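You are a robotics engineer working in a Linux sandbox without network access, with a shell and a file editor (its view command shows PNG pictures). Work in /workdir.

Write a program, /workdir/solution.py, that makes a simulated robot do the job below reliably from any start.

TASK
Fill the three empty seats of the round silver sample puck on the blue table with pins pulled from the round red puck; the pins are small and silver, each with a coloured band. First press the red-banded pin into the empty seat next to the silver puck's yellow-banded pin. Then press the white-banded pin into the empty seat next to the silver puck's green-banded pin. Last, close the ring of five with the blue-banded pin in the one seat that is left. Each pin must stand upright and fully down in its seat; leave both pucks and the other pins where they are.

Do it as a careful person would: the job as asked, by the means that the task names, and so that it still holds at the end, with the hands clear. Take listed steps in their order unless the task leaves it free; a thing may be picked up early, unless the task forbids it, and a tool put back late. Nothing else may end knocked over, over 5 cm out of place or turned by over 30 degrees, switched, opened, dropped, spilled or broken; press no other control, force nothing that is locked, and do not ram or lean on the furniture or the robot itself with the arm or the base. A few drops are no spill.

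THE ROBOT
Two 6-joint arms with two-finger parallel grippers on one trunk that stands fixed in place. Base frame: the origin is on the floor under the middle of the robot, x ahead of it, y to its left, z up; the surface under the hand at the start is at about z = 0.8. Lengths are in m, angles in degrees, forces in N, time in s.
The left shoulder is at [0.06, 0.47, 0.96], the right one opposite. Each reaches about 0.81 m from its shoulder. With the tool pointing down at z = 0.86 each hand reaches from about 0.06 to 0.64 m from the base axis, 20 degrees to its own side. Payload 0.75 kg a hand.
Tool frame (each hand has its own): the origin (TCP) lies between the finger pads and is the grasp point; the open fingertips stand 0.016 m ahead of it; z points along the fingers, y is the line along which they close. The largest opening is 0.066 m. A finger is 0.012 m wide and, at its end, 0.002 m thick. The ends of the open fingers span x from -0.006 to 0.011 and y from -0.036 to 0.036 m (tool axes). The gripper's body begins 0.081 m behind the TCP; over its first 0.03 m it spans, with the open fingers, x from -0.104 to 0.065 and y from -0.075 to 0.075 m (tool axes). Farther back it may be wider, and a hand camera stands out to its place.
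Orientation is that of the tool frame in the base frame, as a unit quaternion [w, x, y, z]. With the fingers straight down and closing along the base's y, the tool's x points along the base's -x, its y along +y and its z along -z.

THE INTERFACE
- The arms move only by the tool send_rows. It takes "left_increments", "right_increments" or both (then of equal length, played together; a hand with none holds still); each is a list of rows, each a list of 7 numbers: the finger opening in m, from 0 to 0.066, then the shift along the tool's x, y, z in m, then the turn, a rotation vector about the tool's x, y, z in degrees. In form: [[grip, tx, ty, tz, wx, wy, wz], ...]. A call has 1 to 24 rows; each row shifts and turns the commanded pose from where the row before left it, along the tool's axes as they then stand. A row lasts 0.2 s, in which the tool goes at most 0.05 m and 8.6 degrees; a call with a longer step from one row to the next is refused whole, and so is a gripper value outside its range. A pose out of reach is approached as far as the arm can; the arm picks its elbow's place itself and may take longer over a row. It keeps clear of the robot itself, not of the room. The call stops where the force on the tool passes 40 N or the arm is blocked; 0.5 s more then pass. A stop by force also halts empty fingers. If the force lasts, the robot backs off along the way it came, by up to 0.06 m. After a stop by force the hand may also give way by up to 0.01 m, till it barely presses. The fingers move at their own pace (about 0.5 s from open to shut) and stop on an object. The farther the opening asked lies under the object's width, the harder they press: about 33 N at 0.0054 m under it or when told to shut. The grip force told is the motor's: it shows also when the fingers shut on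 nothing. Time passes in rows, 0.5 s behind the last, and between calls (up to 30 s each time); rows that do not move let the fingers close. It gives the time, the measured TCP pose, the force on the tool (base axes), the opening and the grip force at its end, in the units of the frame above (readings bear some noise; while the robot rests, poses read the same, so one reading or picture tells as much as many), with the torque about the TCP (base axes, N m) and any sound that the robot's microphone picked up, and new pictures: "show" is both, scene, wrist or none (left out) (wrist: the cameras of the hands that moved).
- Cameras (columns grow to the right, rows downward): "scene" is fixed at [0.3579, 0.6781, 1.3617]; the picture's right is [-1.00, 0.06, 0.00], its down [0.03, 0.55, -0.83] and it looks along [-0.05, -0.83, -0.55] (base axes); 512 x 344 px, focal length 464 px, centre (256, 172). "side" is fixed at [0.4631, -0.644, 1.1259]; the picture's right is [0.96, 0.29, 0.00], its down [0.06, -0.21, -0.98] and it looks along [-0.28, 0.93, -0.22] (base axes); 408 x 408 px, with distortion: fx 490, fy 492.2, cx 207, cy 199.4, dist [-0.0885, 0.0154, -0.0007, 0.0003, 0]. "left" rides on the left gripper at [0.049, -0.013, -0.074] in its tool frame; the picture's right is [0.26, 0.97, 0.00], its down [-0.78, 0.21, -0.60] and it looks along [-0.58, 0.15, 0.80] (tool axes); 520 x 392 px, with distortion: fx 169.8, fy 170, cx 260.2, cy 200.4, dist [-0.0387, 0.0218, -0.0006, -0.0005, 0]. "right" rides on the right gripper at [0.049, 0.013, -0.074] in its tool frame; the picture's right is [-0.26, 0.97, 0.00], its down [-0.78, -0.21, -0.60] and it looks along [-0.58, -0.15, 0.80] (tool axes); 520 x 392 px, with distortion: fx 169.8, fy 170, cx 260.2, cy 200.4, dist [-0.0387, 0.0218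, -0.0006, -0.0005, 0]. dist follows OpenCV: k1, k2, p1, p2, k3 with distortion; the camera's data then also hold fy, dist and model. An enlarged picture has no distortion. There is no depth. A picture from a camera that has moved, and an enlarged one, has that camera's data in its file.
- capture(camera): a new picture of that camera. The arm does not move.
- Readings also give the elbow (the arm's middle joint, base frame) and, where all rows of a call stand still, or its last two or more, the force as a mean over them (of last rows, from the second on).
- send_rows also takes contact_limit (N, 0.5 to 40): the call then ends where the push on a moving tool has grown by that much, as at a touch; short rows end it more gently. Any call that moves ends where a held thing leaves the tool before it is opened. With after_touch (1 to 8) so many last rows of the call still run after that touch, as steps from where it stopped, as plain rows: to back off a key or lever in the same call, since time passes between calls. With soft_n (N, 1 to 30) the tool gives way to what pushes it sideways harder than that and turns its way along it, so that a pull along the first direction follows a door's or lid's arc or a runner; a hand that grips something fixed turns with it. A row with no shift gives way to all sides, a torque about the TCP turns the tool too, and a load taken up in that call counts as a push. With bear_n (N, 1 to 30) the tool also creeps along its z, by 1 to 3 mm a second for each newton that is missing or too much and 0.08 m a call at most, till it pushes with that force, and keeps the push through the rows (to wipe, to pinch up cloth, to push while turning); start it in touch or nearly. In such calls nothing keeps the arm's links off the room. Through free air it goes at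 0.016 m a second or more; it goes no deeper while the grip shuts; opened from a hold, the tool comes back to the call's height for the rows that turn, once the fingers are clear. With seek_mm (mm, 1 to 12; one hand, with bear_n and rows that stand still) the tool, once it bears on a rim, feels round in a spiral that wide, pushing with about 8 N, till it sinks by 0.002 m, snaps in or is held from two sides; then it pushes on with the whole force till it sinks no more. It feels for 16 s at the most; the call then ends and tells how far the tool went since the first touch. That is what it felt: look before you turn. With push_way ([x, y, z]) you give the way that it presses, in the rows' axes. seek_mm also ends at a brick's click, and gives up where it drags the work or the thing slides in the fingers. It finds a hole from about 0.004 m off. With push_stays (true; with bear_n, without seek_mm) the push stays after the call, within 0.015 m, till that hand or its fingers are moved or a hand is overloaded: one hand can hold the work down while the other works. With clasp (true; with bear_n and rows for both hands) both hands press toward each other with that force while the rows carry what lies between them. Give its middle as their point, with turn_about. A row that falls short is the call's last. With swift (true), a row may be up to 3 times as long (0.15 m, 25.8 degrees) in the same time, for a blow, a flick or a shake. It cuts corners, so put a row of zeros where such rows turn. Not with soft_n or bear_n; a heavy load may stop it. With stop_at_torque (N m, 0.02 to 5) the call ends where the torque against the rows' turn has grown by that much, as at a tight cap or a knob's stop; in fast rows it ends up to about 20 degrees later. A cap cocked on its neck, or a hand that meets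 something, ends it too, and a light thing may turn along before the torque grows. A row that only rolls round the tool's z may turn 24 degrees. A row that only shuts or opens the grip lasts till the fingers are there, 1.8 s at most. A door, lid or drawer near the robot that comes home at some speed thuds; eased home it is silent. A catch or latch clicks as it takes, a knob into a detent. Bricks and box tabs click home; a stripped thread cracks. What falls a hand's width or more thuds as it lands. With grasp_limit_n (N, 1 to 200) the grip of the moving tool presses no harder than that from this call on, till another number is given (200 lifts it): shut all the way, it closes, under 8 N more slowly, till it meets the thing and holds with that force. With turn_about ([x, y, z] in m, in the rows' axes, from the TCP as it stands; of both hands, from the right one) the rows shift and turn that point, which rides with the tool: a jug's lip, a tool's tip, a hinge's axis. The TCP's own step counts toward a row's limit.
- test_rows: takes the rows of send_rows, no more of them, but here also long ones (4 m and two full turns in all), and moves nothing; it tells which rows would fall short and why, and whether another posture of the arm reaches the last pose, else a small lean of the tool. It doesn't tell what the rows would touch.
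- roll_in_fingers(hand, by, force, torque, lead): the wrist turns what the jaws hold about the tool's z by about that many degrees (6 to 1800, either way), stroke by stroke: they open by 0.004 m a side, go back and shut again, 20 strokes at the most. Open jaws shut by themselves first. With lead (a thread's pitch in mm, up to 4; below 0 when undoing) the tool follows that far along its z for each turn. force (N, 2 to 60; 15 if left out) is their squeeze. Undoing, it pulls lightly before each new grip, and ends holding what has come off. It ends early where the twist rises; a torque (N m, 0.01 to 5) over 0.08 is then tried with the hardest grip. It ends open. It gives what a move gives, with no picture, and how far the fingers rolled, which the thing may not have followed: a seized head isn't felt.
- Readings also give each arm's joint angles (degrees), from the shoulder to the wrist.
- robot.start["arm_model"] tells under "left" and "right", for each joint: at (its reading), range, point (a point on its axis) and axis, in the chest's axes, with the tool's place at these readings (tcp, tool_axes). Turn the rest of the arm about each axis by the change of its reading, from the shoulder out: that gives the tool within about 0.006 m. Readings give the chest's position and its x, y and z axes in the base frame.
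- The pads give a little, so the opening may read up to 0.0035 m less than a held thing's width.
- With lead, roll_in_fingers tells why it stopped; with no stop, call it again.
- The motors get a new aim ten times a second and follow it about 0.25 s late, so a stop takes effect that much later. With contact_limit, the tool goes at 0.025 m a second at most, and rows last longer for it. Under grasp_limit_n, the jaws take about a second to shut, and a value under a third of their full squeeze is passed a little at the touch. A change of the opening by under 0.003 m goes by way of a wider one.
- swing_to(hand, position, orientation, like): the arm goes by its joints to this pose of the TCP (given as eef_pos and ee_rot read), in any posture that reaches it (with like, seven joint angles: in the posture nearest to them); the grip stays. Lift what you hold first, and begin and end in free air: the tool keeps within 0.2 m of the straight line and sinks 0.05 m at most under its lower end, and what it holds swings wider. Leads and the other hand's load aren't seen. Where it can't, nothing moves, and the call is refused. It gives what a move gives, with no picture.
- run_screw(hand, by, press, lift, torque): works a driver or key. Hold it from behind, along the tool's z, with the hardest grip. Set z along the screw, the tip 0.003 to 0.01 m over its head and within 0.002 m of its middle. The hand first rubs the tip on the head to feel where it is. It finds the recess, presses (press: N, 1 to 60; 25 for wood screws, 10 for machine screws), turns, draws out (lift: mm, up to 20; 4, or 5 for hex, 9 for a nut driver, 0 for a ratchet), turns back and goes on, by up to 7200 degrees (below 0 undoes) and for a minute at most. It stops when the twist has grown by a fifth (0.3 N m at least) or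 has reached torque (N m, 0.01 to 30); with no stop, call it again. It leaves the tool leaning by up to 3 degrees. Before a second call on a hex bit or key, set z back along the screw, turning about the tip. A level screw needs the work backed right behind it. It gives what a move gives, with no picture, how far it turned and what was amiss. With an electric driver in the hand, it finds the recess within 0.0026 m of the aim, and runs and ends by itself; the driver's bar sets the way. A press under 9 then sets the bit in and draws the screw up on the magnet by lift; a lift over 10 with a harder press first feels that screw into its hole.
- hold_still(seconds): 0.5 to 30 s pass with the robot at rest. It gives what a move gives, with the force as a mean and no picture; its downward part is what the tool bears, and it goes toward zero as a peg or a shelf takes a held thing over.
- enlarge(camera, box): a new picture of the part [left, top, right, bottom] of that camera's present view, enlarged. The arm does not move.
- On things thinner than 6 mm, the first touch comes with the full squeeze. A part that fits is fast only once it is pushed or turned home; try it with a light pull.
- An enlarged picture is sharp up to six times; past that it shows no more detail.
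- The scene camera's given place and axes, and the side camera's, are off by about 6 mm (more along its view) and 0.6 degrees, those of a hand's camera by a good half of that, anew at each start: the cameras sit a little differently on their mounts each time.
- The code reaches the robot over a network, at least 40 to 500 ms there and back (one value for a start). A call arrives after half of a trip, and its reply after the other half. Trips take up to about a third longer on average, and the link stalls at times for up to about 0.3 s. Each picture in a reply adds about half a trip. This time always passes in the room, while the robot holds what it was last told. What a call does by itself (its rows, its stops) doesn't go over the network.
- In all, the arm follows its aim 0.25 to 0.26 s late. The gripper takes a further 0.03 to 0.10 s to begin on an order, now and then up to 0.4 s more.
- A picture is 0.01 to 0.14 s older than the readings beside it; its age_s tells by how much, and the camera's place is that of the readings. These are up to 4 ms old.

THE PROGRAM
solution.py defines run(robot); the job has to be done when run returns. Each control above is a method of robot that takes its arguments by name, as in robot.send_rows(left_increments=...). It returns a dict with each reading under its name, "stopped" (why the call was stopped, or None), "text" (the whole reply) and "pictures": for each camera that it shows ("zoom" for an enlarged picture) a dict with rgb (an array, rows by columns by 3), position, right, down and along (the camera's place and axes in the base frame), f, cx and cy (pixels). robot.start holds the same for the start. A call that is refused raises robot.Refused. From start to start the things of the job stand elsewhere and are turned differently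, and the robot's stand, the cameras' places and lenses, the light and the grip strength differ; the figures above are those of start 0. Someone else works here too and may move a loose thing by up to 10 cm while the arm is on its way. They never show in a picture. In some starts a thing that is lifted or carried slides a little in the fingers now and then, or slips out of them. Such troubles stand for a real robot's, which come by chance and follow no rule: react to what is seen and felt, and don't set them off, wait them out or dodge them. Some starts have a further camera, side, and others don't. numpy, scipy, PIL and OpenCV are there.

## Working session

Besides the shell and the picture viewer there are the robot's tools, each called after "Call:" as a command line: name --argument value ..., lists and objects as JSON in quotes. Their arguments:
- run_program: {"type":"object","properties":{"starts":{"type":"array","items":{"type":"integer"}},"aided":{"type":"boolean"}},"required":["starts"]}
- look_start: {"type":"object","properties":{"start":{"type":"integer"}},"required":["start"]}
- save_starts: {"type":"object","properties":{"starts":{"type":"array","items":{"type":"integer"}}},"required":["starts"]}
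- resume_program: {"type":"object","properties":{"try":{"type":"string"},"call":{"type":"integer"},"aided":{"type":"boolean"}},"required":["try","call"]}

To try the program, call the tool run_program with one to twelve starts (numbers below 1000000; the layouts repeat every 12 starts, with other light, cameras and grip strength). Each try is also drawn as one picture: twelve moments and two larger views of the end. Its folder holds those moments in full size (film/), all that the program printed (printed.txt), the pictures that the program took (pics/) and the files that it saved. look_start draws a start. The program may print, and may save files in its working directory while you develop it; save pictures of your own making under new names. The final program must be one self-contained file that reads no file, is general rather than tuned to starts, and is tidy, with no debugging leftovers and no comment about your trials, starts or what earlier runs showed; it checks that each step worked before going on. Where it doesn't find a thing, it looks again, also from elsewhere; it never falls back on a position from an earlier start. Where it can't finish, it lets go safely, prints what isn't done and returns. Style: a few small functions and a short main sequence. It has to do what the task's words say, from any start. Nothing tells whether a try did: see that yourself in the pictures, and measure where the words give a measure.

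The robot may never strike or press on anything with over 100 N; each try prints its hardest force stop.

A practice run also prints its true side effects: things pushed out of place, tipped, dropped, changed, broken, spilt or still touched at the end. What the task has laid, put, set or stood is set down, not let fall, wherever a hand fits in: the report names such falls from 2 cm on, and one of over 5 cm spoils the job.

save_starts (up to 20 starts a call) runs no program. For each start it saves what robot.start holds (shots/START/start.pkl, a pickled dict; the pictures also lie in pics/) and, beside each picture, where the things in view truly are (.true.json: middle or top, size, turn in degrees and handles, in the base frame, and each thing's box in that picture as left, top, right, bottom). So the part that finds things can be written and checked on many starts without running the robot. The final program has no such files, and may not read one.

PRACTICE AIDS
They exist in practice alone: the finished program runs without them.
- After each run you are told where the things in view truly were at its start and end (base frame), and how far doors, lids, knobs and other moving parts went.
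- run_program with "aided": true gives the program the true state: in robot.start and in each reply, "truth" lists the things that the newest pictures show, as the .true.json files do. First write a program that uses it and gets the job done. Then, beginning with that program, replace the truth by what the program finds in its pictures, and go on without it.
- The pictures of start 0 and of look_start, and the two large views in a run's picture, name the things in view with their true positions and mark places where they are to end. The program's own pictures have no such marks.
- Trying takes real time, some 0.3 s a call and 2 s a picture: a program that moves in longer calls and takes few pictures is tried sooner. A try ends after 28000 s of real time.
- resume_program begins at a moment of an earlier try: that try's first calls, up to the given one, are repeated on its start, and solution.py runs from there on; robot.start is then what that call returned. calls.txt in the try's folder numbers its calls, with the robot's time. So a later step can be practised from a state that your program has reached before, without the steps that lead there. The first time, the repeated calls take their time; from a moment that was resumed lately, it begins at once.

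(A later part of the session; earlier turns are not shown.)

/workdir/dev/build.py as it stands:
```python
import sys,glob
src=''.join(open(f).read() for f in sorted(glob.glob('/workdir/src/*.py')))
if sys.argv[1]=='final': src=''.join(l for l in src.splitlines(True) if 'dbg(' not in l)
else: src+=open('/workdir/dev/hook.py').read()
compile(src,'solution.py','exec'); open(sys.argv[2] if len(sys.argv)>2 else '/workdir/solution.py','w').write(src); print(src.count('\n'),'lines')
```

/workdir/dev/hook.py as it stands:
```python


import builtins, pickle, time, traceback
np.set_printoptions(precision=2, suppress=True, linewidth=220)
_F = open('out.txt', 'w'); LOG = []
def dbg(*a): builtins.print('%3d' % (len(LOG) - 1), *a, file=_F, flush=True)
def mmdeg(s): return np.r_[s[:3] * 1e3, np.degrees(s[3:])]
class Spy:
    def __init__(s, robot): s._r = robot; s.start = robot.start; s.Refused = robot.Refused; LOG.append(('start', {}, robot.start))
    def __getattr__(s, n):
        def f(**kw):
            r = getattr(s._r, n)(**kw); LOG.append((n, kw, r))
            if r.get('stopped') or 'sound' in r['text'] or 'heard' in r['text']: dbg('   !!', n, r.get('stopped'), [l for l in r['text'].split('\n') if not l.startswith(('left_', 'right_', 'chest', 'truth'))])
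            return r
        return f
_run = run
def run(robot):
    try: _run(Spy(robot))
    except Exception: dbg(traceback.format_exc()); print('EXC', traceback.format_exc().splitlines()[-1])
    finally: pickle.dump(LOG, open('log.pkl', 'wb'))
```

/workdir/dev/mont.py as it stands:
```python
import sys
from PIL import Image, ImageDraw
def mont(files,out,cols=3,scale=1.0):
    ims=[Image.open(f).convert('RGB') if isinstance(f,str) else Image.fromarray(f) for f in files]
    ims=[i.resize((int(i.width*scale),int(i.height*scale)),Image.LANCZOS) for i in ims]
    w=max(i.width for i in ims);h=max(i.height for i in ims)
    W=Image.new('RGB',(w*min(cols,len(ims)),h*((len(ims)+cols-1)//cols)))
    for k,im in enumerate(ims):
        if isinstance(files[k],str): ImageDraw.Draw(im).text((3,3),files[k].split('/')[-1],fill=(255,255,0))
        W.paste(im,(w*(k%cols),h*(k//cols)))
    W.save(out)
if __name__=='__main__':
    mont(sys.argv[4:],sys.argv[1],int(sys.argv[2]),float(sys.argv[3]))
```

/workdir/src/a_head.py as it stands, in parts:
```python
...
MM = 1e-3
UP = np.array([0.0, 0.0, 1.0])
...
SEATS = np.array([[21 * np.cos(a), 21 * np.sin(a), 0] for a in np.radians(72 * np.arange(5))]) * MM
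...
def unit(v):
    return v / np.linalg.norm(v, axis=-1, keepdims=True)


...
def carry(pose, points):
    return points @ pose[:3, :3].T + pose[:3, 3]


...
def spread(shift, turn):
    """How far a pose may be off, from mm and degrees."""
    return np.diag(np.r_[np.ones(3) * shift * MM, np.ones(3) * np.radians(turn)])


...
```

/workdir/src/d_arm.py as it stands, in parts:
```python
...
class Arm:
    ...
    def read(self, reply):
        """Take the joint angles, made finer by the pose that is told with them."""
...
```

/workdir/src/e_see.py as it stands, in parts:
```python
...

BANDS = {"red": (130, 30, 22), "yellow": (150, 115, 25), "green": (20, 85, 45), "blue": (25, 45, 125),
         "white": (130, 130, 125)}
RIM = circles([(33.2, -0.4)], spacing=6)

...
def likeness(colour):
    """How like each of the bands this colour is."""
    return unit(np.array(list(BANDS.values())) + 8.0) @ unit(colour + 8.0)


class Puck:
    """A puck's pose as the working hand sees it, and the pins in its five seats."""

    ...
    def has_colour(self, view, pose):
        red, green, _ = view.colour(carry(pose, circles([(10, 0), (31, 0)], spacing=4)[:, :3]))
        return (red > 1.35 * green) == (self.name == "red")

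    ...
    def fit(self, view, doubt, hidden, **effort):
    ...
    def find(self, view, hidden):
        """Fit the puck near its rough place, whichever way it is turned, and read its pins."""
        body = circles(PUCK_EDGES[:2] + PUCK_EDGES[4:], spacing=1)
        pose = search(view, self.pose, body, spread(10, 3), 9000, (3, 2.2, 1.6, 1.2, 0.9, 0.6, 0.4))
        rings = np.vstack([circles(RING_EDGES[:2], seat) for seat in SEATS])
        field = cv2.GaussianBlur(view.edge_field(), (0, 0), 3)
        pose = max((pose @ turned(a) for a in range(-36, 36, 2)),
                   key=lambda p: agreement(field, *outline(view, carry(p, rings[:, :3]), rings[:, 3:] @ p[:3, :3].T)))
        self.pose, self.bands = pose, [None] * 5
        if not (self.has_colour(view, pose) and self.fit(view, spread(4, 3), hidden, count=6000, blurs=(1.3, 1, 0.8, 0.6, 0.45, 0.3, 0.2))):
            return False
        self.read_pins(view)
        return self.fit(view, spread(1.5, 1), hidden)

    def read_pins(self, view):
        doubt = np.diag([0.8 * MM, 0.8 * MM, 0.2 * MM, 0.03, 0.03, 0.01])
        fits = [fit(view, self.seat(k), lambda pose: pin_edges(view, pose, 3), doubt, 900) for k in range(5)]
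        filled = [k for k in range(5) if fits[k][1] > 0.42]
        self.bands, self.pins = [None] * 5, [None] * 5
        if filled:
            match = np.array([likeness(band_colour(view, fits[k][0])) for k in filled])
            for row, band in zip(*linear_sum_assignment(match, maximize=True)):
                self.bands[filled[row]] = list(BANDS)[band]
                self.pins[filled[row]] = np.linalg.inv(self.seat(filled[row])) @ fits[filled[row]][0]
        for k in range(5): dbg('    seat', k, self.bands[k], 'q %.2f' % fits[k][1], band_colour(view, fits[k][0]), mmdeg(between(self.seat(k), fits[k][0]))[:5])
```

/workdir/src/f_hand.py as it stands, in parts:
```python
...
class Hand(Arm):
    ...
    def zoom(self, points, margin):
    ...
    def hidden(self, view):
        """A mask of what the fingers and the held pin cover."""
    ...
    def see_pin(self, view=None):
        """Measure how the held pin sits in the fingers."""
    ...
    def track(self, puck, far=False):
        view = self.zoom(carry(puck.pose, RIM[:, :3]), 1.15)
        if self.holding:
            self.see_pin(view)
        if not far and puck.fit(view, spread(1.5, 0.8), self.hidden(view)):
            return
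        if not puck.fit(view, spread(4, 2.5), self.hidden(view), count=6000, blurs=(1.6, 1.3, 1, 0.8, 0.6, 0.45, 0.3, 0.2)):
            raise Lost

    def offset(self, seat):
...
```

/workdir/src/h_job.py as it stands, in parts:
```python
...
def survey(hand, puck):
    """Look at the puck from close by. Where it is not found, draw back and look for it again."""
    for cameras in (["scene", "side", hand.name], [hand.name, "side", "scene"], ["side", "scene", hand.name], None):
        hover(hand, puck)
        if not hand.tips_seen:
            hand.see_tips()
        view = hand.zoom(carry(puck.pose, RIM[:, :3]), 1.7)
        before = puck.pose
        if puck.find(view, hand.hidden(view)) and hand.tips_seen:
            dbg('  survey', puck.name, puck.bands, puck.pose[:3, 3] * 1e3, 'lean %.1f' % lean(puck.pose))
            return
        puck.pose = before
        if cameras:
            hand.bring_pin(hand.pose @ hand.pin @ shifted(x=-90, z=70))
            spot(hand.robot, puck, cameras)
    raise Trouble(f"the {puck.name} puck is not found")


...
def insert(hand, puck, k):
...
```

```bash
cd /workdir; grep -v "dq \[" runs/010_start1/out.txt | cut -c1-170 | head -70; cat runs/010_start4/out.txt | cut -c1-170 | head -30; ls runs/010_start1/pics runs/010_start4/pics | grep png | tr '\n' ' '
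```

```text
  1   spot red scene [490. -67. 822.]
  2   spot silver scene [574.  32. 822.]
  7   tips 0.91 [ 1.52 -4.28  1.27  0.14  0.01 -0.2 ]
  9     fit silver q 0.68 [ 0.07  0.06 -0.16 -0.07  0.26 -0.  ]
  9     seat 0 green q 0.63 [25.61 66.94 33.53] [ 0.17 -0.08  0.03 -0.17 -0.4 ]
  9     seat 1 yellow q 0.56 [129.88  98.5   20.28] [-0.01 -0.01  0.01 -0.24  0.53]
  9     seat 2 None q 0.17 [179.16 178.16 180.39] [-3.24  1.14 -0.12 -0.44 -1.2 ]
  9     seat 3 None q 0.23 [254.4  254.68 254.08] [-0.59  2.41 -0.1  -2.27 -1.23]
  9     seat 4 None q 0.19 [255. 255. 255.] [-0.45  1.88 -0.11 -1.25  0.11]
  9     fit silver q 0.69 [ 0.    0.   -0.01 -0.    0.02  0.  ]
  9   survey silver ['green', 'yellow', None, None, None] [565.76  31.57 822.5 ] lean 3.9
 11     fit red q 0.66 [-0.05  0.04  0.09 -0.72  0.4  -0.33]
 11     seat 0 blue q 0.59 [40.94 41.51 85.24] [-0.09 -0.12  0.01  0.08 -0.31]
 11     seat 1 green q 0.63 [34.14 80.59 38.52] [-0.01 -0.04  0.02 -0.23  0.14]
 11     seat 2 yellow q 0.57 [183.88 142.93  30.87] [ 0.05 -0.03  0.04 -0.34 -0.  ]
 11     seat 3 white q 0.56 [130.87 118.88 106.87] [ 0.12  0.08  0.01 -0.3  -0.45]
 11     seat 4 red q 0.61 [107.35  26.33  20.76] [-0.12  0.08  0.   -0.32  0.03]
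 11     fit red q 0.70 [ 0.   -0.01 -0.02  0.01 -0.   -0.02]
 11   survey red ['blue', 'green', 'yellow', 'white', 'red'] [479.96 -66.17 823.97] lean 3.9
 11 == red left tilt 42 cost 2.5
 11   approach red 4 cost 0.6 clr 4.9 el 53 w 35 sw 20
 13     fit red q 0.60 [ 0.39 -0.23 -2.44 -0.19 -0.07 -0.27]
 13   coarse [-0.36 -0.53 38.41  0.26 -0.06 -0.02]
 15     fit red q 0.59 [ 0.92  1.2   0.04 -0.09  0.1  -0.03]
 15   coarse [ 0.21 -2.12 19.26  0.23 -0.1  -0.09]
 15   pick at [ 0.21 -2.12 19.26]
 17     fit red q 0.62 [ 0.42  0.75 -0.23  0.08  0.03  0.14]
 17   pick at [-0.45 -1.21  8.  ]
 19     fit red q 0.62 [ 0.49 -0.07  0.18 -0.09 -0.02 -0.05]
 19   pick at [-0.16 -0.57  2.48]
 21     fit red q 0.62 [ 0.07  0.39  0.1   0.06  0.   -0.  ]
 21   pick at [-0.97  0.21  0.12]
 23     fit red q 0.62 [-0.02 -0.01 -0.   -0.01 -0.   -0.01]
 23   pick at [ 0.12 -0.03  0.08]
 25     pin q 0.56 [ 0.05 -0.84  0.5  -0.05  0.17] corner at [ 0.13 -0.18  4.14] gap 0.0094
 27     pin q 0.65 [ 0.04 -0.09 -0.11 -0.53  0.61] corner at [ 0.05 -0.13  4.25] gap 0.0094
 30     fit silver q 0.67 [-0.52  0.29  0.45  0.2   0.49 -0.98]
 30     seat 0 green q 0.64 [21.38 53.88 27.25] [ 0.14 -0.14  0.02 -0.21 -0.39]
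 30     seat 1 yellow q 0.60 [97.77 75.06 13.2 ] [ 0.08 -0.03  0.02 -0.23 -0.11]
 30     seat 2 None q 0.17 [212.44 210.76 215.12] [-1.39  2.94 -0.15 -1.95 -0.68]
 30     seat 3 None q 0.21 [255.   254.96 254.94] [-0.02  2.25 -0.12 -0.95  0.52]
 30     seat 4 None q 0.19 [254.97 254.75 255.  ] [-1.64 -0.41 -0.05 -0.   -0.86]
 30     fit silver q 0.69 [ 0.   -0.   -0.01 -0.01  0.02 -0.  ]
 30   survey silver ['green', 'yellow', None, None, None] [566.61  33.18 824.2 ] lean 3.9
 30   approach silver 2 cost 0.5 clr 9.0 el 73 w 29 sw -20
 32     pin q 0.08 [-2.19 -0.02 -4.01  0.56 -4.03] corner at [ 2.81 -0.03  8.09] gap 0.0094
 32 Traceback (most recent call last):
  File "solution.py", line 756, in run
    try: _run(Spy(robot))
         ~~~~^^^^^^^^^^^^
  File "solution.py", line 736, in run
    insert(hand, silver, target(silver, colour))
    ~~~~~~^^^^^^^^^^^^^^^^^^^^^^^^^^^^^^^^^^^^^^
  File "solution.py", line 684, in insert
    heading = approach(hand, puck, k, 24)
  File "solution.py", line 652, in approach
    hand.track(puck, far=True)
    ~~~~~~~~~~^^^^^^^^^^^^^^^^
  File "solution.py", line 552, in track
    self.see_pin(view)
    ~~~~~~~~~~~~^^^^^^
  File "solution.py", line 546, in see_pin
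    raise Lost
<run_path>.Lost

  1   spot red scene [433.  68. 822.]
  2   spot silver scene [418. 170. 822.]
  3       dq [-48.38 -52.73  58.87   0.02  -6.8  -48.29] miss [-1.54 -1.76  0.41  0.97 -0.17 -1.52] sag [ 0.  -0.8  0.   0.   0.   0. ]
  4       dq [  1.55  -0.56  31.5   -0.09 -55.5  -38.34] miss [ 0.05 -0.2  -0.03 -0.19  0.32  0.24] sag [ 0.  -0.8  0.   0.   0.   0. ]
  5       dq [-0.05 16.57 -6.9   0.19 -9.75 -0.24] miss [-0.03 -0.13 -0.01 -0.06  0.17 -0.12] sag [-0.02 -0.7   0.02  0.09 -0.16 -0.12]
  7   tips 0.85 [ 2.38 -1.28  2.55 -0.04  0.01  0.12]
  9     fit silver q 0.63 [ 0.56 -0.56  0.29  1.55  1.83 -0.14]
  9     seat 0 white q 0.52 [40.43 63.12 45.79] [-0.14 -0.02  0.   -0.26  0.19]
  9     seat 1 yellow q 0.49 [110.56  96.12  55.26] [-0.28 -0.09  0.01 -0.38  1.05]
  9     seat 2 None q 0.18 [176.62 183.62 197.12] [-2.02  1.01 -0.06 -0.41 -1.13]
  9     seat 3 None q 0.24 [215.12 220.94 227.56] [-2.44  0.93 -0.09 -0.96 -2.01]
  9     seat 4 None q 0.23 [195.06 203.41 220.88] [-1.98 -0.46 -0.06  0.68 -1.31]
  9     fit silver q 0.64 [-0.    0.    0.    0.02  0.05  0.  ]
  9   survey silver ['white', 'yellow', None, None, None] [420.85 164.42 817.95] lean 2.6
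 10       dq [  7.    13.62 -22.44  -0.04   8.95   0.08] miss [-0.09  0.15  0.04 -0.08  0.04  0.01] sag [-0.01 -0.64  0.02  0.12 -0.25 -0.06]
 11     fit red q 0.64 [-0.32  0.33  0.93  0.17  0.86 -0.74]
 11     seat 0 blue q 0.59 [32.25 35.08 75.92] [-0.2  -0.11  0.    0.12 -0.11]
 11     seat 1 green q 0.63 [37.84 69.27 43.38] [ 0.01 -0.14  0.02 -0.17  0.  ]
 11     seat 2 yellow q 0.58 [141.21 120.72  46.3 ] [ 0.17 -0.05  0.03 -0.53  0.07]
 11     seat 3 white q 0.53 [126.35 126.91 124.85] [ 0.07 -0.13  0.02 -0.87  0.1 ]
 11     seat 4 red q 0.66 [86.87 29.7  28.33] [-0.2  -0.03  0.   -0.21  0.15]
 11     fit red q 0.66 [-0.    0.   -0.01  0.01  0.04 -0.  ]
 11   survey red ['blue', 'green', 'yellow', 'white', 'red'] [434.19  62.7  817.63] lean 2.7
 11 Traceback (most recent call last):
  File "solution.py", line 756, in run
    try: _run(Spy(robot))
         ~~~~^^^^^^^^^^^^
  File "solution.py", line 731, in run
    k, goal = red.bands.index(colour), target(silver, colour)
                                       ~~~~~~^^^^^^^^^^^^^^^^
000_left.png 000_right.png 000_scene.png 000_side.png 001_scene.png 002_scene.png 008_zoom.png 011_zoom.png 014_zoom.png 017_zoom.png 019_zoom.png 022_zoom.png 024_zoom.png 027_zoom.png 029_zoom.png 031_zoom.png 034_zoom.png 038_zoom.png 041_zoom.png 000_left.png 000_right.png 000_scene.png 000_side.png 001_scene.png 002_scene.png 008_zoom.png 011_zoom.png 014_zoom.png 
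```

```bash
cd /workdir; python3 dev/mont.py /tmp/m.png 3 1 runs/010_start1/pics/{031,034,038,041}_zoom.png runs/010_start4/pics/{011,014}_zoom.png; wc -l src/*
```

```text
   78 src/a_head.py
  122 src/b_fit.py
   62 src/c_models.py
  125 src/d_arm.py
   90 src/e_see.py
   91 src/f_hand.py
   29 src/g_plan.py
  141 src/h_job.py
  738 total
```

View /tmp/m.png

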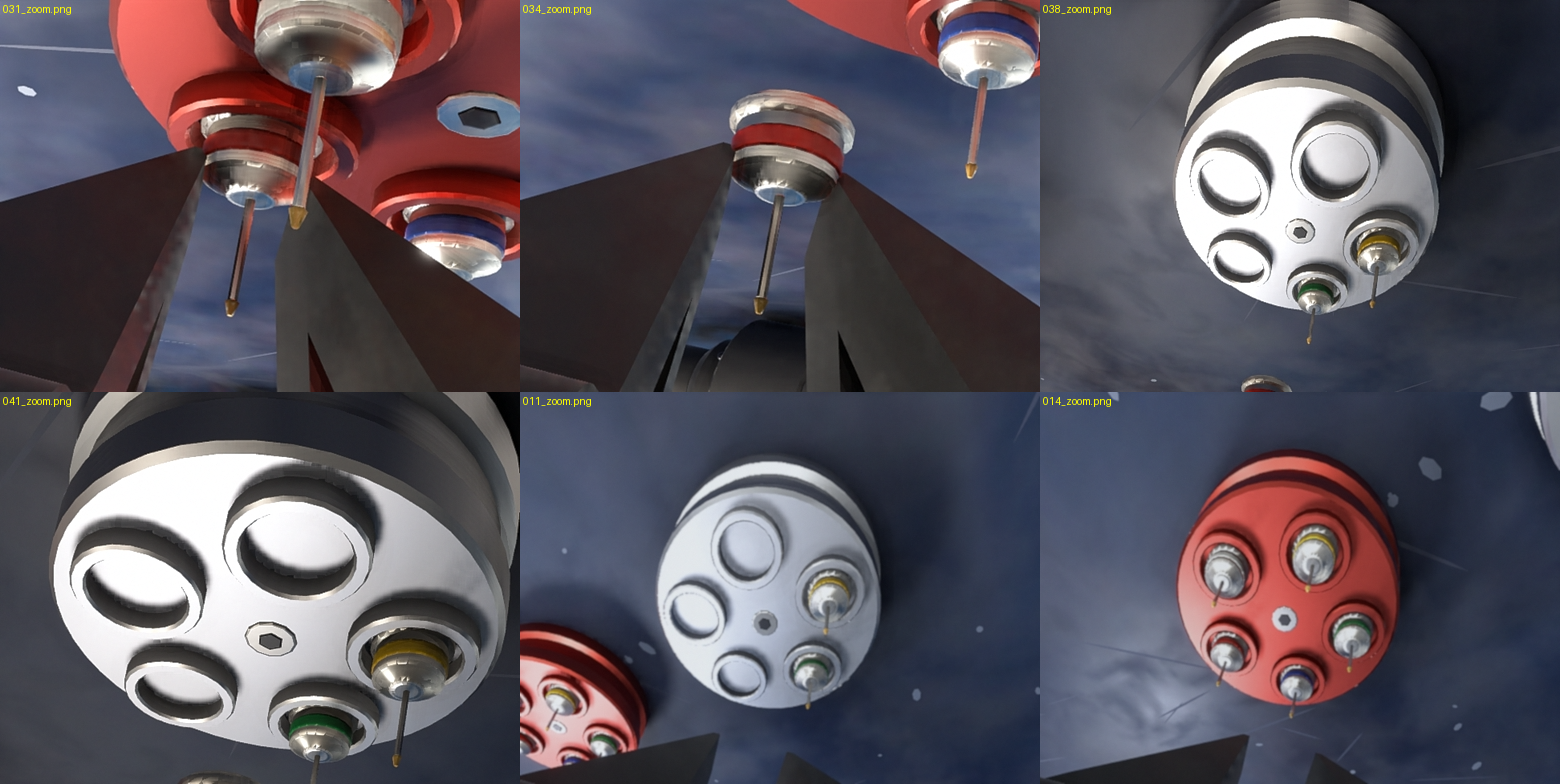

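```bash
cd /workdir; python3 - <<'E'
def sub(f,a,b):
    s=open('src/'+f).read(); assert s.count(a)==1,(f,a,s.count(a)); open('src/'+f,'w').write(s.replace(a,b))
sub('e_see.py','''BANDS = {"red": (130, 30, 22), "yellow": (150, 115, 25), "green": (20, 85, 45), "blue": (25, 45, 125),
         "white": (130, 130, 125)}
''','''HUES = {"red": (100, 24, 19), "yellow": (140, 110, 28), "green": (28, 68, 35), "blue": (30, 35, 78)}
BANDS = [*HUES, "white"]
''')
sub('e_see.py','''    """How like each of the bands this colour is."""
    return unit(np.array(list(BANDS.values())) + 8.0) @ unit(colour + 8.0)
''','''    """How like each of the bands this colour is."""
    logs = np.log(np.array([colour, *HUES.values()]) + 5.0)
    chroma, *hues = logs - logs.mean(1, keepdims=True)
    along, strength = unit(np.array(hues)) @ chroma, np.linalg.norm(chroma)
    return np.r_[along - np.sqrt(np.maximum(strength ** 2 - along ** 2, 0)), 0.4 - strength]
''')
sub('e_see.py','list(BANDS)[band]','BANDS[band]')
sub('e_see.py','''        if not (self.has_colour(view, pose) and self.fit(view, spread(4, 3), hidden, count=6000, blurs=(1.3, 1, 0.8, 0.6, 0.45, 0.3, 0.2))):
            return False
        self.read_pins(view)
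        return self.fit(view, spread(1.5, 1), hidden)
''','''        return self.has_colour(view, pose) and self.fit(view, spread(4, 3), hidden, count=6000, blurs=(1.3, 1, 0.8, 0.6, 0.45, 0.3, 0.2))
''')
sub('f_hand.py','''        view = self.zoom(carry(puck.pose, RIM[:, :3]), 1.15)
        if self.holding:
            self.see_pin(view)
        if not far and puck.fit(view, spread(1.5, 0.8), self.hidden(view)):
            return
        if not puck.fit(view, spread(4, 2.5), self.hidden(view), count=6000, blurs=(1.6, 1.3, 1, 0.8, 0.6, 0.45, 0.3, 0.2)):
            raise Lost
''','''        points = carry(puck.pose, np.vstack([RIM[:, :3], SEATS + 19 * MM * UP]))
        close = self.holding and not far
        if close:
            points = np.vstack([points, carry(self.pose @ self.pin, np.outer([0, 20 * MM], UP))])
        view = self.zoom(points, 1.15 if far else 1.08)
        if self.holding:
            self.see_pin(view if close else None)
        if not far and puck.fit(view, spread(1.5, 0.8), self.hidden(view)):
            return view
        if not puck.fit(view, spread(4, 2.5), self.hidden(view), count=6000, blurs=(1.6, 1.3, 1, 0.8, 0.6, 0.45, 0.3, 0.2)):
            raise Lost
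        return view
''')
sub('h_job.py','''            dbg('  survey', puck''','''            puck.read_pins(hand.track(puck, far=True))
            dbg('  survey', puck''')
E
python3 dev/build.py dev
```

```text
764 lines
```

Call:
run_program --starts '[1,4,7]' --aided true

```text
start 1: the program ran to its end; ended at 326 s after 159 calls; force stops 0; side effects: none; picture: runs/011_start1/film.png
truly, at the start (base frame, m): red sample pin middle [0.485, -0.082, 0.831], turned -90.0 degrees; seat of the silver sample puck top [0.559, 0.055, 0.822], turned -23.0 degrees; white sample pin middle [0.465, -0.067, 0.831], turned -90.0 degrees; seat of the silver sample puck top [0.568, 0.016, 0.822], turned -23.0 degrees; blue sample pin middle [0.505, -0.067, 0.831], turned -90.0 degrees; seat of the silver sample puck top [0.55, 0.032, 0.822], turned -23.0 degrees; yellow sample pin middle [0.473, -0.044, 0.831], turned -90.0 degrees; red sample puck middle [0.485, -0.061, 0.812], turned -90.0 degrees; green sample pin middle [0.497, -0.044, 0.831], turned -90.0 degrees; yellow sample pin middle [0.584, 0.053, 0.831], turned -23.0 degrees; silver sample puck middle [0.57, 0.037, 0.812], turned -23.0 degrees; green sample pin middle [0.589, 0.029, 0.831], turned -23.0 degrees
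truly, at the end (base frame, m): red sample pin middle [0.559, 0.055, 0.831], turned -118.0 degrees; seat of the silver sample puck top [0.558, 0.055, 0.822], turned -23.0 degrees; white sample pin middle [0.568, 0.016, 0.831], turned -98.0 degrees; seat of the silver sample puck top [0.567, 0.016, 0.822], turned -23.0 degrees; blue sample pin middle [0.549, 0.032, 0.831], turned -41.0 degrees; seat of the silver sample puck top [0.548, 0.032, 0.822], turned -23.0 degrees; yellow sample pin middle [0.583, 0.053, 0.831], turned -23.0 degrees; silver sample puck middle [0.569, 0.037, 0.812], turned -23.0 degrees; green sample pin middle [0.588, 0.029, 0.831], turned -23.0 degrees; green sample pin middle [0.496, -0.042, 0.831], turned -90.0 degrees; yellow sample pin middle [0.471, -0.042, 0.831], turned -90.0 degrees; red sample puck middle [0.483, -0.059, 0.812], turned -90.0 degrees; x-ray off button middle [0.838, 0.12, 0.863], slid to -0.0 (shut 0.0, open 0.003); left shutter button middle [0.838, 0.03, 0.863], slid to -0.0 (shut 0.0, open 0.003); x-ray start button middle [0.838, 0.21, 0.863], slid to -0.0 (shut 0.0, open 0.003); right shutter button middle [0.838, -0.06, 0.863], slid to -0.0 (shut 0.0, open 0.003)
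truly, parts that move: left shutter button slides from 0 (shut) to 3 (open) mm: -0 at the start, -0 to -0 on the way, -0 at the end; x-ray off button slides from 0 (shut) to 3 (open) mm: -0 at the start, -0 to -0 on the way, -0 at the end; right shutter button slides from 0 (shut) to 3 (open) mm: -0 at the start, -0 to -0 on the way, -0 at the end; x-ray start button slides from 0 (shut) to 3 (open) mm: -0 at the start, -0 to -0 on the way, -0 at the end; scan button slides from 0 (shut) to 3 (open) mm: -0 at the start, -0 to -0 on the way, -0 at the end

start 4: the program ran to its end; ended at 173 s after 85 calls; force stops 0; side effects: puck a pin white is still touched; picture: runs/011_start4/film.png
truly, at the start (base frame, m): red sample pin middle [0.435, 0.046, 0.831], turned -90.0 degrees; seat of the silver sample puck top [0.4, 0.173, 0.822], turned 26.0 degrees; white sample pin middle [0.415, 0.061, 0.831], turned -90.0 degrees; seat of the silver sample puck top [0.435, 0.154, 0.822], turned 26.0 degrees; blue sample pin middle [0.455, 0.061, 0.831], turned -90.0 degrees; seat of the silver sample puck top [0.411, 0.151, 0.822], turned 26.0 degrees; yellow sample pin middle [0.418, 0.19, 0.831], turned 26.0 degrees; green sample pin middle [0.44, 0.178, 0.831], turned 26.0 degrees; yellow sample pin middle [0.423, 0.084, 0.831], turned -90.0 degrees; silver sample puck middle [0.421, 0.169, 0.812], turned 26.0 degrees; red sample puck middle [0.435, 0.067, 0.812], turned -90.0 degrees; green sample pin middle [0.447, 0.084, 0.831], turned -90.0 degrees
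truly, at the end (base frame, m): red sample pin middle [0.399, 0.17, 0.831], turned -79.0 degrees; seat of the silver sample puck top [0.399, 0.17, 0.822], turned 30.0 degrees; white sample pin middle [0.437, 0.155, 0.831], turned -78.0 degrees; seat of the silver sample puck top [0.436, 0.154, 0.822], turned 30.0 degrees; blue sample pin middle [0.454, 0.062, 0.831], turned -89.0 degrees; seat of the silver sample puck top [0.412, 0.149, 0.822], turned 30.0 degrees; green sample pin middle [0.438, 0.179, 0.831], turned 30.0 degrees; silver sample puck middle [0.42, 0.168, 0.812], turned 30.0 degrees; yellow sample pin middle [0.416, 0.189, 0.831], turned 30.0 degrees; green sample pin middle [0.446, 0.085, 0.831], turned -89.0 degrees; yellow sample pin middle [0.422, 0.085, 0.831], turned -89.0 degrees; red sample puck middle [0.434, 0.068, 0.812], turned -89.0 degrees; table top drawer middle [0.486, 0.425, 0.646], slid to 0.0 (shut 0.0, open 0.34); x-ray off button middle [0.788, 0.12, 0.863], slid to -0.0 (shut 0.0, open 0.003); x-ray start button middle [0.788, 0.21, 0.863], slid to -0.0 (shut 0.0, open 0.003); left shutter button middle [0.788, 0.03, 0.863], slid to -0.0 (shut 0.0, open 0.003)
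truly, parts that move: table top drawer slides from 0 (shut) to 340 (open) mm: 0 at the start, 0 to 0 on the way, 0 at the end; x-ray start button slides from 0 (shut) to 3 (open) mm: -0 at the start, -0 to -0 on the way, -0 at the end; x-ray off button slides from 0 (shut) to 3 (open) mm: -0 at the start, -0 to -0 on the way, -0 at the end; left shutter button slides from 0 (shut) to 3 (open) mm: -0 at the start, -0 to -0 on the way, -0 at the end; right shutter button slides from 0 (shut) to 3 (open) mm: -0 at the start, -0 to -0 on the way, -0 at the end
EXC <run_path>.Lost

start 7: the program ran to its end; ended at 396 s after 154 calls; force stops 0; side effects: none; picture: runs/011_start7/film.png
truly, at the start (base frame, m): red sample pin middle [0.613, -0.171, 0.831], turned -90.0 degrees; seat of the silver sample puck top [0.52, 0.098, 0.822], turned -10.0 degrees; white sample pin middle [0.593, -0.157, 0.831], turned -90.0 degrees; seat of the silver sample puck top [0.537, 0.062, 0.822], turned -10.0 degrees; blue sample pin middle [0.633, -0.157, 0.831], turned -90.0 degrees; seat of the silver sample puck top [0.515, 0.074, 0.822], turned -10.0 degrees; yellow sample pin middle [0.544, 0.101, 0.831], turned -10.0 degrees; silver sample puck middle [0.534, 0.083, 0.812], turned -10.0 degrees; green sample pin middle [0.555, 0.079, 0.831], turned -10.0 degrees; yellow sample pin middle [0.601, -0.133, 0.831], turned -90.0 degrees; green sample pin middle [0.625, -0.133, 0.831], turned -90.0 degrees; red sample puck middle [0.613, -0.15, 0.812], turned -90.0 degrees
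truly, at the end (base frame, m): red sample pin middle [0.519, 0.097, 0.831], turned -95.0 degrees; seat of the silver sample puck top [0.52, 0.097, 0.822], turned -9.0 degrees; white sample pin middle [0.538, 0.061, 0.831], turned -48.0 degrees; seat of the silver sample puck top [0.537, 0.061, 0.822], turned -9.0 degrees; blue sample pin middle [0.516, 0.073, 0.831], turned -46.0 degrees; seat of the silver sample puck top [0.516, 0.072, 0.822], turned -9.0 degrees; green sample pin middle [0.555, 0.078, 0.831], turned -9.0 degrees; silver sample puck middle [0.534, 0.082, 0.812], turned -9.0 degrees; yellow sample pin middle [0.544, 0.1, 0.831], turned -9.0 degrees; yellow sample pin middle [0.601, -0.134, 0.831], turned -90.0 degrees; green sample pin middle [0.625, -0.134, 0.831], turned -90.0 degrees; red sample puck middle [0.613, -0.151, 0.812], turned -90.0 degrees; left shutter button middle [0.838, -0.02, 0.863], slid to -0.0 (shut 0.0, open 0.003); tool head middle [0.705, -0.304, 0.825], turned 147.0 degrees; x-ray off button middle [0.838, 0.07, 0.863], slid to -0.0 (shut 0.0, open 0.003); right shutter button middle [0.838, -0.11, 0.863], slid to -0.0 (shut 0.0, open 0.003)
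truly, parts that move: left shutter button slides from 0 (shut) to 3 (open) mm: -0 at the start, -0 to -0 on the way, -0 at the end; x-ray off button slides from 0 (shut) to 3 (open) mm: -0 at the start, -0 to -0 on the way, -0 at the end; right shutter button slides from 0 (shut) to 3 (open) mm: -0 at the start, -0 to -0 on the way, -0 at the end; x-ray start button slides from 0 (shut) to 3 (open) mm: -0 at the start, -0 to -0 on the way, -0 at the end; scan button slides from 0 (shut) to 3 (open) mm: -0 at the start, -0 to -0 on the way, -0 at the end; voltage dial turns from 0 (shut) to 270 (open) degrees: 270 at the start, 270 to 270 on the way, 270 at the end; table top drawer slides from 0 (shut) to 340 (open) mm: 0 at the start, 0 to 0 on the way, 0 at the end
```

```bash
cd /workdir; cat > dev/show.sh <<'E'
#!/bin/bash
# show.sh run [pattern]
grep -E "${2:-==|pick at|insert at|pressed|survey|!!|approach|Trouble|Lost|spot|tips}" runs/$1/out.txt | cut -c1-${3:-130}
E
chmod +x dev/show.sh; dev/show.sh 011_start7; echo; grep -v "dq \[" runs/011_start4/out.txt | tail -62 | head -45| cut -c1-130
```

```text
  1   spot red scene [ 622. -157.  822.]
  2   spot silver scene [544.  74. 822.]
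  7   tips 0.92 [ 4.84  0.72 -5.25 -0.07  0.01  0.11]
 10   survey silver ['green', 'yellow', None, None, None] [526.97  87.26 823.67] lean 6.8
 13   survey red ['blue', 'green', 'yellow', 'white', 'red'] [ 609.21 -148.47  824.52] lean 6.1
 13 == red right tilt 45 cost 7.2
 13   approach red 4 cost 1.1 clr 9.0 el 79 w 27 sw 30
 17   pick at [-1.51 -2.39 20.81]
 19   pick at [-0.35 -2.9   6.83]
 21   pick at [-0.29  1.5   7.25]
 23   pick at [ 0.55 -1.36  0.42]
 25   pick at [-0.23 -1.17  0.1 ]
 34   survey silver ['green', 'yellow', None, None, None] [524.79  89.74 825.71] lean 6.5
 34   approach silver 2 cost 2.9 clr 9.0 el 45 w 26 sw 0
 40   insert at [ 0.43 -1.19 22.44] miss 3.50
 42   insert at [ 1.35 -2.55  8.23] miss 1.98
 44   insert at [-0.15  0.86  3.86] miss 1.09
 46   insert at [ 0.95 -1.63  4.45] miss 1.53
 48   insert at [-0.21 -0.89  4.04] miss 0.92
 50   insert at [ 1.44 -0.58  5.68] miss 0.81
 52   insert at [ 0.14 -0.42  4.84] miss 0.41
 54   insert at [-0.04  0.87  0.23] miss 0.80
 56   pressed [ 0.63  0.   -0.28]
 63   survey silver ['green', 'yellow', 'red', None, None] [526.75  89.37 827.35] lean 6.5
 66   survey red ['blue', 'green', 'yellow', 'white', None] [ 610.41 -144.49  828.88] lean 5.8
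 66 == white right tilt 45 cost 3.5
 66   approach red 3 cost 0.8 clr 9.0 el 85 w 25 sw -20
 70   pick at [-3.38  0.29 19.17]
 72   pick at [ 1.84 -1.02  9.14]
 74   pick at [-1.48 -0.46  5.88]
 76   pick at [0.89 0.22 0.99]
 78   pick at [ 0.68 -0.51  0.39]
 87   survey silver ['green', 'yellow', 'red', None, None] [526.31  88.66 826.57] lean 6.4
 87   approach silver 4 cost 0.8 clr 9.0 el 50 w 26 sw 0
 93   insert at [-0.42 -3.05 23.6 ] miss 4.62
 95   insert at [ 2.43 -1.64 10.69] miss 1.13
 97   insert at [ 0.11 -0.29  4.79] miss 0.40
 99   insert at [ 0.64 -0.41  0.1 ] miss 1.34
101   pressed [ 0.96 -0.32 -0.33]
108   survey silver ['green', 'yellow', 'red', None, 'white'] [526.51  89.88 828.51] lean 6.4
111   survey red ['blue', 'green', 'yellow', None, None] [ 612.72 -146.07  828.02] lean 6.0
111 == blue right tilt 42 cost 2.7
111   approach red 0 cost 0.4 clr 6.5 el 70 w 30 sw -20
115   pick at [-1.46 -1.56 21.3 ]
117   pick at [ 1.5  -1.1   7.39]
119   pick at [-0.05  0.52  7.7 ]
121   pick at [0.63 0.12 0.24]
130   survey silver ['green', 'yellow', 'red', None, 'white'] [528.02  89.37 828.67] lean 6.5
130   approach silver 3 cost 0.4 clr 9.0 el 52 w 26 sw 0
136   insert at [ 0.36 -1.22 24.52] miss 4.01
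138   insert at [ 2.7  -3.26 11.24] miss 2.61
140   insert at [ 1.32 -0.75  5.23] miss 0.88
142   insert at [-0.16 -0.11  4.75] miss 0.66
144   insert at [-0.29  0.63  0.13] miss 0.49
146   pressed [ 0.68  0.92 -0.29]
153   survey silver ['green', 'yellow', 'red', 'blue', 'white'] [527.44  89.4  829.09] lean 6.5

 55     fit red q 0.62 [-0.23  0.09  0.43 -0.26  0.85  0.4 ]
 56     fit red q 0.64 [-0.6   0.57 -1.43  0.02  0.   -0.11]
 56     seat 0 blue q 0.57 [15.3  24.12 58.94] [-0.02 -0.05  0.02 -0.14  0.06]
 56     seat 1 green q 0.59 [20.25 52.12 27.49] [ 0.15 -0.09  0.04 -0.15 -0.2 ]
 56     seat 2 yellow q 0.56 [118.89  97.9   24.8 ] [ 0.15 -0.05  0.05 -0.11 -0.01]
 56     seat 3 white q 0.52 [106.93 108.31 105.56] [ 0.26 -0.22  0.03 -0.67 -0.21]
 56     seat 4 None q 0.21 [198.67  90.84  86.36] [-0.27  2.65 -0.09 -1.42  0.15]
 56   survey red ['blue', 'green', 'yellow', 'white', None] [433.25  62.8  817.13] lean 2.7
 56 == white left tilt 21 cost 0.0
 56   approach red 3 cost 0.0 clr 4.0 el 87 w 38 sw 0
 58     fit red q 0.60 [ 0.41 -1.43  1.82 -0.1   0.07 -0.03]
 58   coarse [-2.28  1.35 31.05  0.15  0.22  0.18]
 60     fit red q 0.58 [-0.22 -0.4   0.01 -0.06 -0.02 -0.08]
 60   coarse [-0.72  1.22 21.51  0.13  0.13  0.1 ]
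 60   pick at [-0.72  1.22 21.51]
 62     fit red q 0.56 [-0.86 -0.53 -0.01 -0.03  0.05 -0.04]
 62   pick at [1.6  0.74 7.92]
 64     fit red q 0.53 [-0.74  0.08 -0.26  0.    0.14 -0.13]
 64   pick at [-0.4   0.15 -0.01]
 66     pin q 0.40 [ 0.4   0.86  0.5  -0.09  0.05] corner at [ 0.05 -0.06  4.04] gap 0.0089
 68     pin q 0.55 [-0.1   0.11  0.09  0.08  0.57] corner at [ 0.11 -0.16  3.95] gap 0.0089
 71     fit silver q 0.64 [ 0.68 -0.81  0.13  1.45  2.    0.78]
 73     pin q 0.54 [-0.27 -0.18 -0.53 -1.11 -0.95] corner at [ 0.46 -0.07  4.48] gap 0.0094
 73     fit silver q 0.67 [-0.11 -0.3  -0.57 -0.05 -0.03  0.07]
 73     seat 0 green q 0.50 [28.62 57.84 37.93] [-0.01 -0.12  0.02 -0.36  0.47]
 73     seat 1 yellow q 0.49 [112.88  94.17  37.36] [ 0.09 -0.02  0.04 -0.19  0.25]
 73     seat 2 red q 0.53 [114.37  43.97  41.55] [-0.32 -0.55  0.03 -0.55  0.18]
 73     seat 3 None q 0.26 [196.91 205.   220.6 ] [-1.49  2.64 -0.11 -1.97 -1.29]
 73     seat 4 None q 0.23 [150.37 158.37 176.09] [-0.29  1.98 -0.05 -1.51 -0.59]
 73   survey silver ['green', 'yellow', 'red', None, None] [421.36 164.11 817.74] lean 2.5
 73   approach silver 4 cost 0.0 clr 6.4 el 100 w 34 sw 0
 76     pin q 0.55 [ 0.13 -0.01 -0.17  0.07  0.03] corner at [ 0.33 -0.06  4.65] gap 0.0094
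 76     fit silver q 0.65 [ 0.22  0.45  0.43  0.42 -0.16  0.07]
 76   coarse [ 0.05 -0.73 34.   -0.35  0.06  0.22]
 79     pin q 0.53 [-0.07 -0.02  0.12  0.06 -0.14] corner at [ 0.41 -0.03  4.53] gap 0.0094
 79     fit silver q 0.65 [-0.35 -0.77 -0.24 -0.21  0.04 -0.18]
 79   coarse [-2.02  1.06 22.82  0.38  0.38 -0.21]
 79   insert at [-2.02  1.06 22.82] miss 7.27
 81     pin q 0.55 [-1.02  0.06 -0.78  0.1  -2.27] corner at [ 1.63 -0.09  5.26] gap 0.0094
 81     fit silver q 0.63 [-0.76 -0.21  0.22  0.02 -0.04 -0.07]
 81   insert at [ 2.73  0.96 10.59] miss 0.81
 83     pin q 0.59 [ 0.01  0.02  0.02  0.48 -0.56] corner at [ 1.67 -0.07  5.22] gap 0.0094
 83     fit silver q 0.65 [-0.48 -0.12 -0.33  0.    0.12 -0.09]
 83   insert at [0.4  0.25 5.03] miss 0.38
 85     pin q 0.47 [-1.63 -0.26 -1.17  1.26 -1.74] corner at [3.5  0.33 6.29] gap 0.0002
```

```bash
cd /workdir; dev/show.sh 011_start4 "==|pin q|insert at|pressed|survey" 110 | head -24; echo; dev/show.sh 011_start1 "==|pin q" 110 | awk '{print $1,$2,$4,$(NF-5),$(NF-4),$(NF-3),$(NF-2),$NF}' | tr '\n' ';'; echo;  dev/show.sh 011_start7 "==|pin q" 110 | awk '{print $1,$2,$4,$(NF-5),$(NF-4),$(NF-3),$(NF-2),$NF}' | tr '\n' ';'; cat > dev/lp.py <<'E'
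import pickle,sys
sys.path.insert(0,'/workdir/dev'); from mont import mont
import cv2,numpy as np
L=pickle.load(open(f'/workdir/runs/{sys.argv[1]}/log.pkl','rb')); ims=[]
for i in map(int,sys.argv[4:]):
    im=np.ascontiguousarray(list(L[i][2]['pictures'].values())[0]['rgb']).copy(); cv2.putText(im,str(i),(5,22),0,0.7,(255,255,0),2); ims.append(im)
mont(ims,'/tmp/m.png',int(sys.argv[2]),float(sys.argv[3]))
E
python3 dev/lp.py 011_start4 4 0.9 66 68 73 76 79 81 83 85
```

```text
 10   survey silver ['green', 'yellow', None, None, None] [420.85 164.45 817.31] lean 2.5
 13   survey red ['blue', 'green', 'yellow', 'white', 'red'] [434.69  62.96 817.  ] lean 2.7
 13 == red left tilt 21 cost 0.1
 25     pin q 0.55 [ 0.13  0.38  0.73 -0.09 -0.08] corner at [ 0.23 -0.06  3.83] gap 0.0091
 27     pin q 0.58 [ 0.12  0.07 -0.17 -0.11  0.43] corner at [ 0.09 -0.13  3.99] gap 0.0091
 32     pin q 0.57 [ 0.13  0.   -0.14 -0.43 -0.11] corner at [-0.03 -0.17  4.13] gap 0.0091
 32   survey silver ['green', 'yellow', None, None, None] [421.67 164.76 817.71] lean 2.7
 35     pin q 0.60 [-0.18  0.01  0.32  0.24 -0.6 ] corner at [ 0.19 -0.16  3.81] gap 0.0091
 38     pin q 0.57 [ 0.04  0.02 -0.15  0.32  0.58] corner at [ 0.11 -0.16  3.97] gap 0.0091
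 38   insert at [-1.35  1.29 22.24] miss 6.80
 40     pin q 0.60 [ 0.05 -0.01  0.02 -0.14 -0.34] corner at [ 0.08 -0.16  3.95] gap 0.0091
 40   insert at [ 1.84 -0.22  9.17] miss 0.46
 42     pin q 0.59 [ 0.07 -0.01 -0.04  0.02 -0.42] corner at [ 0.04 -0.14  3.98] gap 0.0091
 42   insert at [1.29 0.29 4.84] miss 0.61
 44     pin q 0.58 [ 0.06  0.01 -0.1   0.25  0.39] corner at [-0.05 -0.14  4.08] gap 0.0091
 44   insert at [ 0.35  0.38 -0.32] miss 1.33
 46     pin q 0.58 [-0.08  0.    0.06  0.11  0.11] corner at [ 0.02 -0.13  4.02] gap 0.0091
 46   pressed [ 1.39  0.1  -0.59]
 53   survey silver ['green', 'yellow', 'red', None, None] [421.55 162.65 818.21] lean 2.4
 56   survey red ['blue', 'green', 'yellow', 'white', None] [433.25  62.8  817.13] lean 2.7
 56 == white left tilt 21 cost 0.0
 66     pin q 0.40 [ 0.4   0.86  0.5  -0.09  0.05] corner at [ 0.05 -0.06  4.04] gap 0.0089
 68     pin q 0.55 [-0.1   0.11  0.09  0.08  0.57] corner at [ 0.11 -0.16  3.95] gap 0.0089
 73     pin q 0.54 [-0.27 -0.18 -0.53 -1.11 -0.95] corner at [ 0.46 -0.07  4.48] gap 0.0094

13 == left red left tilt 42 2.5;29 pin 0.56 at [-0.07 -0.08 4.41] 0.009;31 pin 0.62 at [-0.14 -0.1 4.44] 0.009;36 pin 0.59 at [-0.06 -0.1 4.51] 0.009;39 pin 0.62 at [-0.13 -0.12 4.52] 0.009;42 pin 0.62 [ 0.15 -0.06 4.41] 0.009;44 pin 0.64 [ 0.14 -0.08 4.41] 0.009;46 pin 0.63 0.38 -0.05 4.3 ] 0.009;48 pin 0.62 [ 0.3 -0.07 4.35] 0.009;50 pin 0.63 [ 0.31 -0.01 4.29] 0.009;52 pin 0.58 [ 0.41 -0.01 4.25] 0.009;62 == left white left tilt 36 1.1;72 pin 0.53 at [-0.18 -0.09 3.85] 0.0094;74 pin 0.59 [ 0.14 -0.09 3.79] 0.0094;79 pin 0.58 [ 0.24 -0.08 3.82] 0.0094;82 pin 0.57 [ 0.18 -0.09 3.84] 0.0094;85 pin 0.58 [ 0.3 -0.08 3.78] 0.0094;87 pin 0.59 [ 0.12 -0.08 3.92] 0.0094;89 pin 0.61 at [-0.15 -0.11 4.08] 0.0094;91 pin 0.64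 at [-0.09 -0.08 4.07] 0.0094;93 pin 0.64 at [-0.31 -0.13 4.21] 0.0094;95 pin 0.59 at [-0.4 -0.16 4.15] 0.0094;97 pin 0.56 at [-0.44 -0.12 4.11] 0.0094;107 == left blue left tilt 42 2.8;119 pin 0.59 [ 0.17 -0.07 4.21] 0.0095;121 pin 0.65 [ 0.26 -0.09 4.17] 0.0095;126 pin 0.56 [ 0.22 -0.09 4.23] 0.0095;129 pin 0.59 [ 0.03 -0.11 4.41] 0.0095;132 pin 0.58 0.03 -0.14 4.4 ] 0.0095;135 pin 0.60 [ 0.09 -0.12 4.36] 0.0095;137 pin 0.62 at [-0.05 -0.13 4.52] 0.0095;139 pin 0.64 at [-0.08 -0.14 4.57] 0.0095;141 pin 0.63 at [-0.41 -0.2 4.74] 0.0095;143 pin 0.64 at [-0.27 -0.15 4.62] 0.0095;145 pin 0.63 at [-0.3 -0.17 4.68] 0.0095;147 pin 0.66 at [-0.33 -0.18 4.68] 0.0095;149 pin 0.64 at [-0.19 -0.14 4.53] 0.0095;151 pin 0.65 at [-0.3 -0.12 4.53] 0.0095;
13 == right red right tilt 45 7.2;27 pin 0.50 at [0.13 0.03 4.67] 0.0091;29 pin 0.63 at [0.33 0.08 4.68] 0.0091;34 pin 0.61 at [0.25 0.14 4.85] 0.0091;37 pin 0.59 at [0.24 0.16 4.82] 0.0091;40 pin 0.56 at [0.45 0.11 4.71] 0.0091;42 pin 0.63 at [0.49 0.09 4.71] 0.0091;44 pin 0.65 at [0.35 0.11 4.79] 0.0091;46 pin 0.65 at [0.52 0.12 4.74] 0.0091;48 pin 0.65 at [0.54 0.1 4.75] 0.0091;50 pin 0.65 [0.41 0.13 4.8 ] 0.0091;52 pin 0.65 at [0.55 0.11 4.73] 0.0091;54 pin 0.59 [0.41 0.12 4.7 ] 0.0091;56 pin 0.60 at [0.2 0.16 4.74] 0.0091;66 == right white right tilt 45 3.5;80 pin 0.52 at [0.59 0.07 4.34] 0.0091;82 pin 0.56 at [0.81 0.08 4.25] 0.0091;87 pin 0.54 at [0.63 0.12 4.43] 0.0091;90 pin 0.57 at [0.61 0.13 4.44] 0.0091;93 pin 0.51 [0.67 0.07 4.4 ] 0.0091;95 pin 0.56 at [0.87 0.04 4.31] 0.0091;97 pin 0.59 [0.91 0.06 4.3 ] 0.0091;99 pin 0.56 at [0.77 0.07 4.35] 0.0091;101 pin 0.56 at [0.62 0.18 4.37] 0.0091;111 == right blue right tilt 42 2.7;123 pin 0.58 at [0.58 0.09 4.49] 0.009;125 pin 0.59 at [0.49 0.15 4.56] 0.009;130 pin 0.55 at [0.27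 0.21 4.76] 0.009;133 pin 0.55 at [0.41 0.2 4.72] 0.009;136 pin 0.55 at [0.54 0.17 4.65] 0.009;138 pin 0.58 [0.46 0.17 4.7 ] 0.009;140 pin 0.59 at [0.67 0.13 4.56] 0.009;142 pin 0.62 at [0.75 0.12 4.49] 0.009;144 pin 0.59 at [0.38 0.13 4.59] 0.009;146 pin 0.57 at [0.34 0.13 4.58] 0.009;
```

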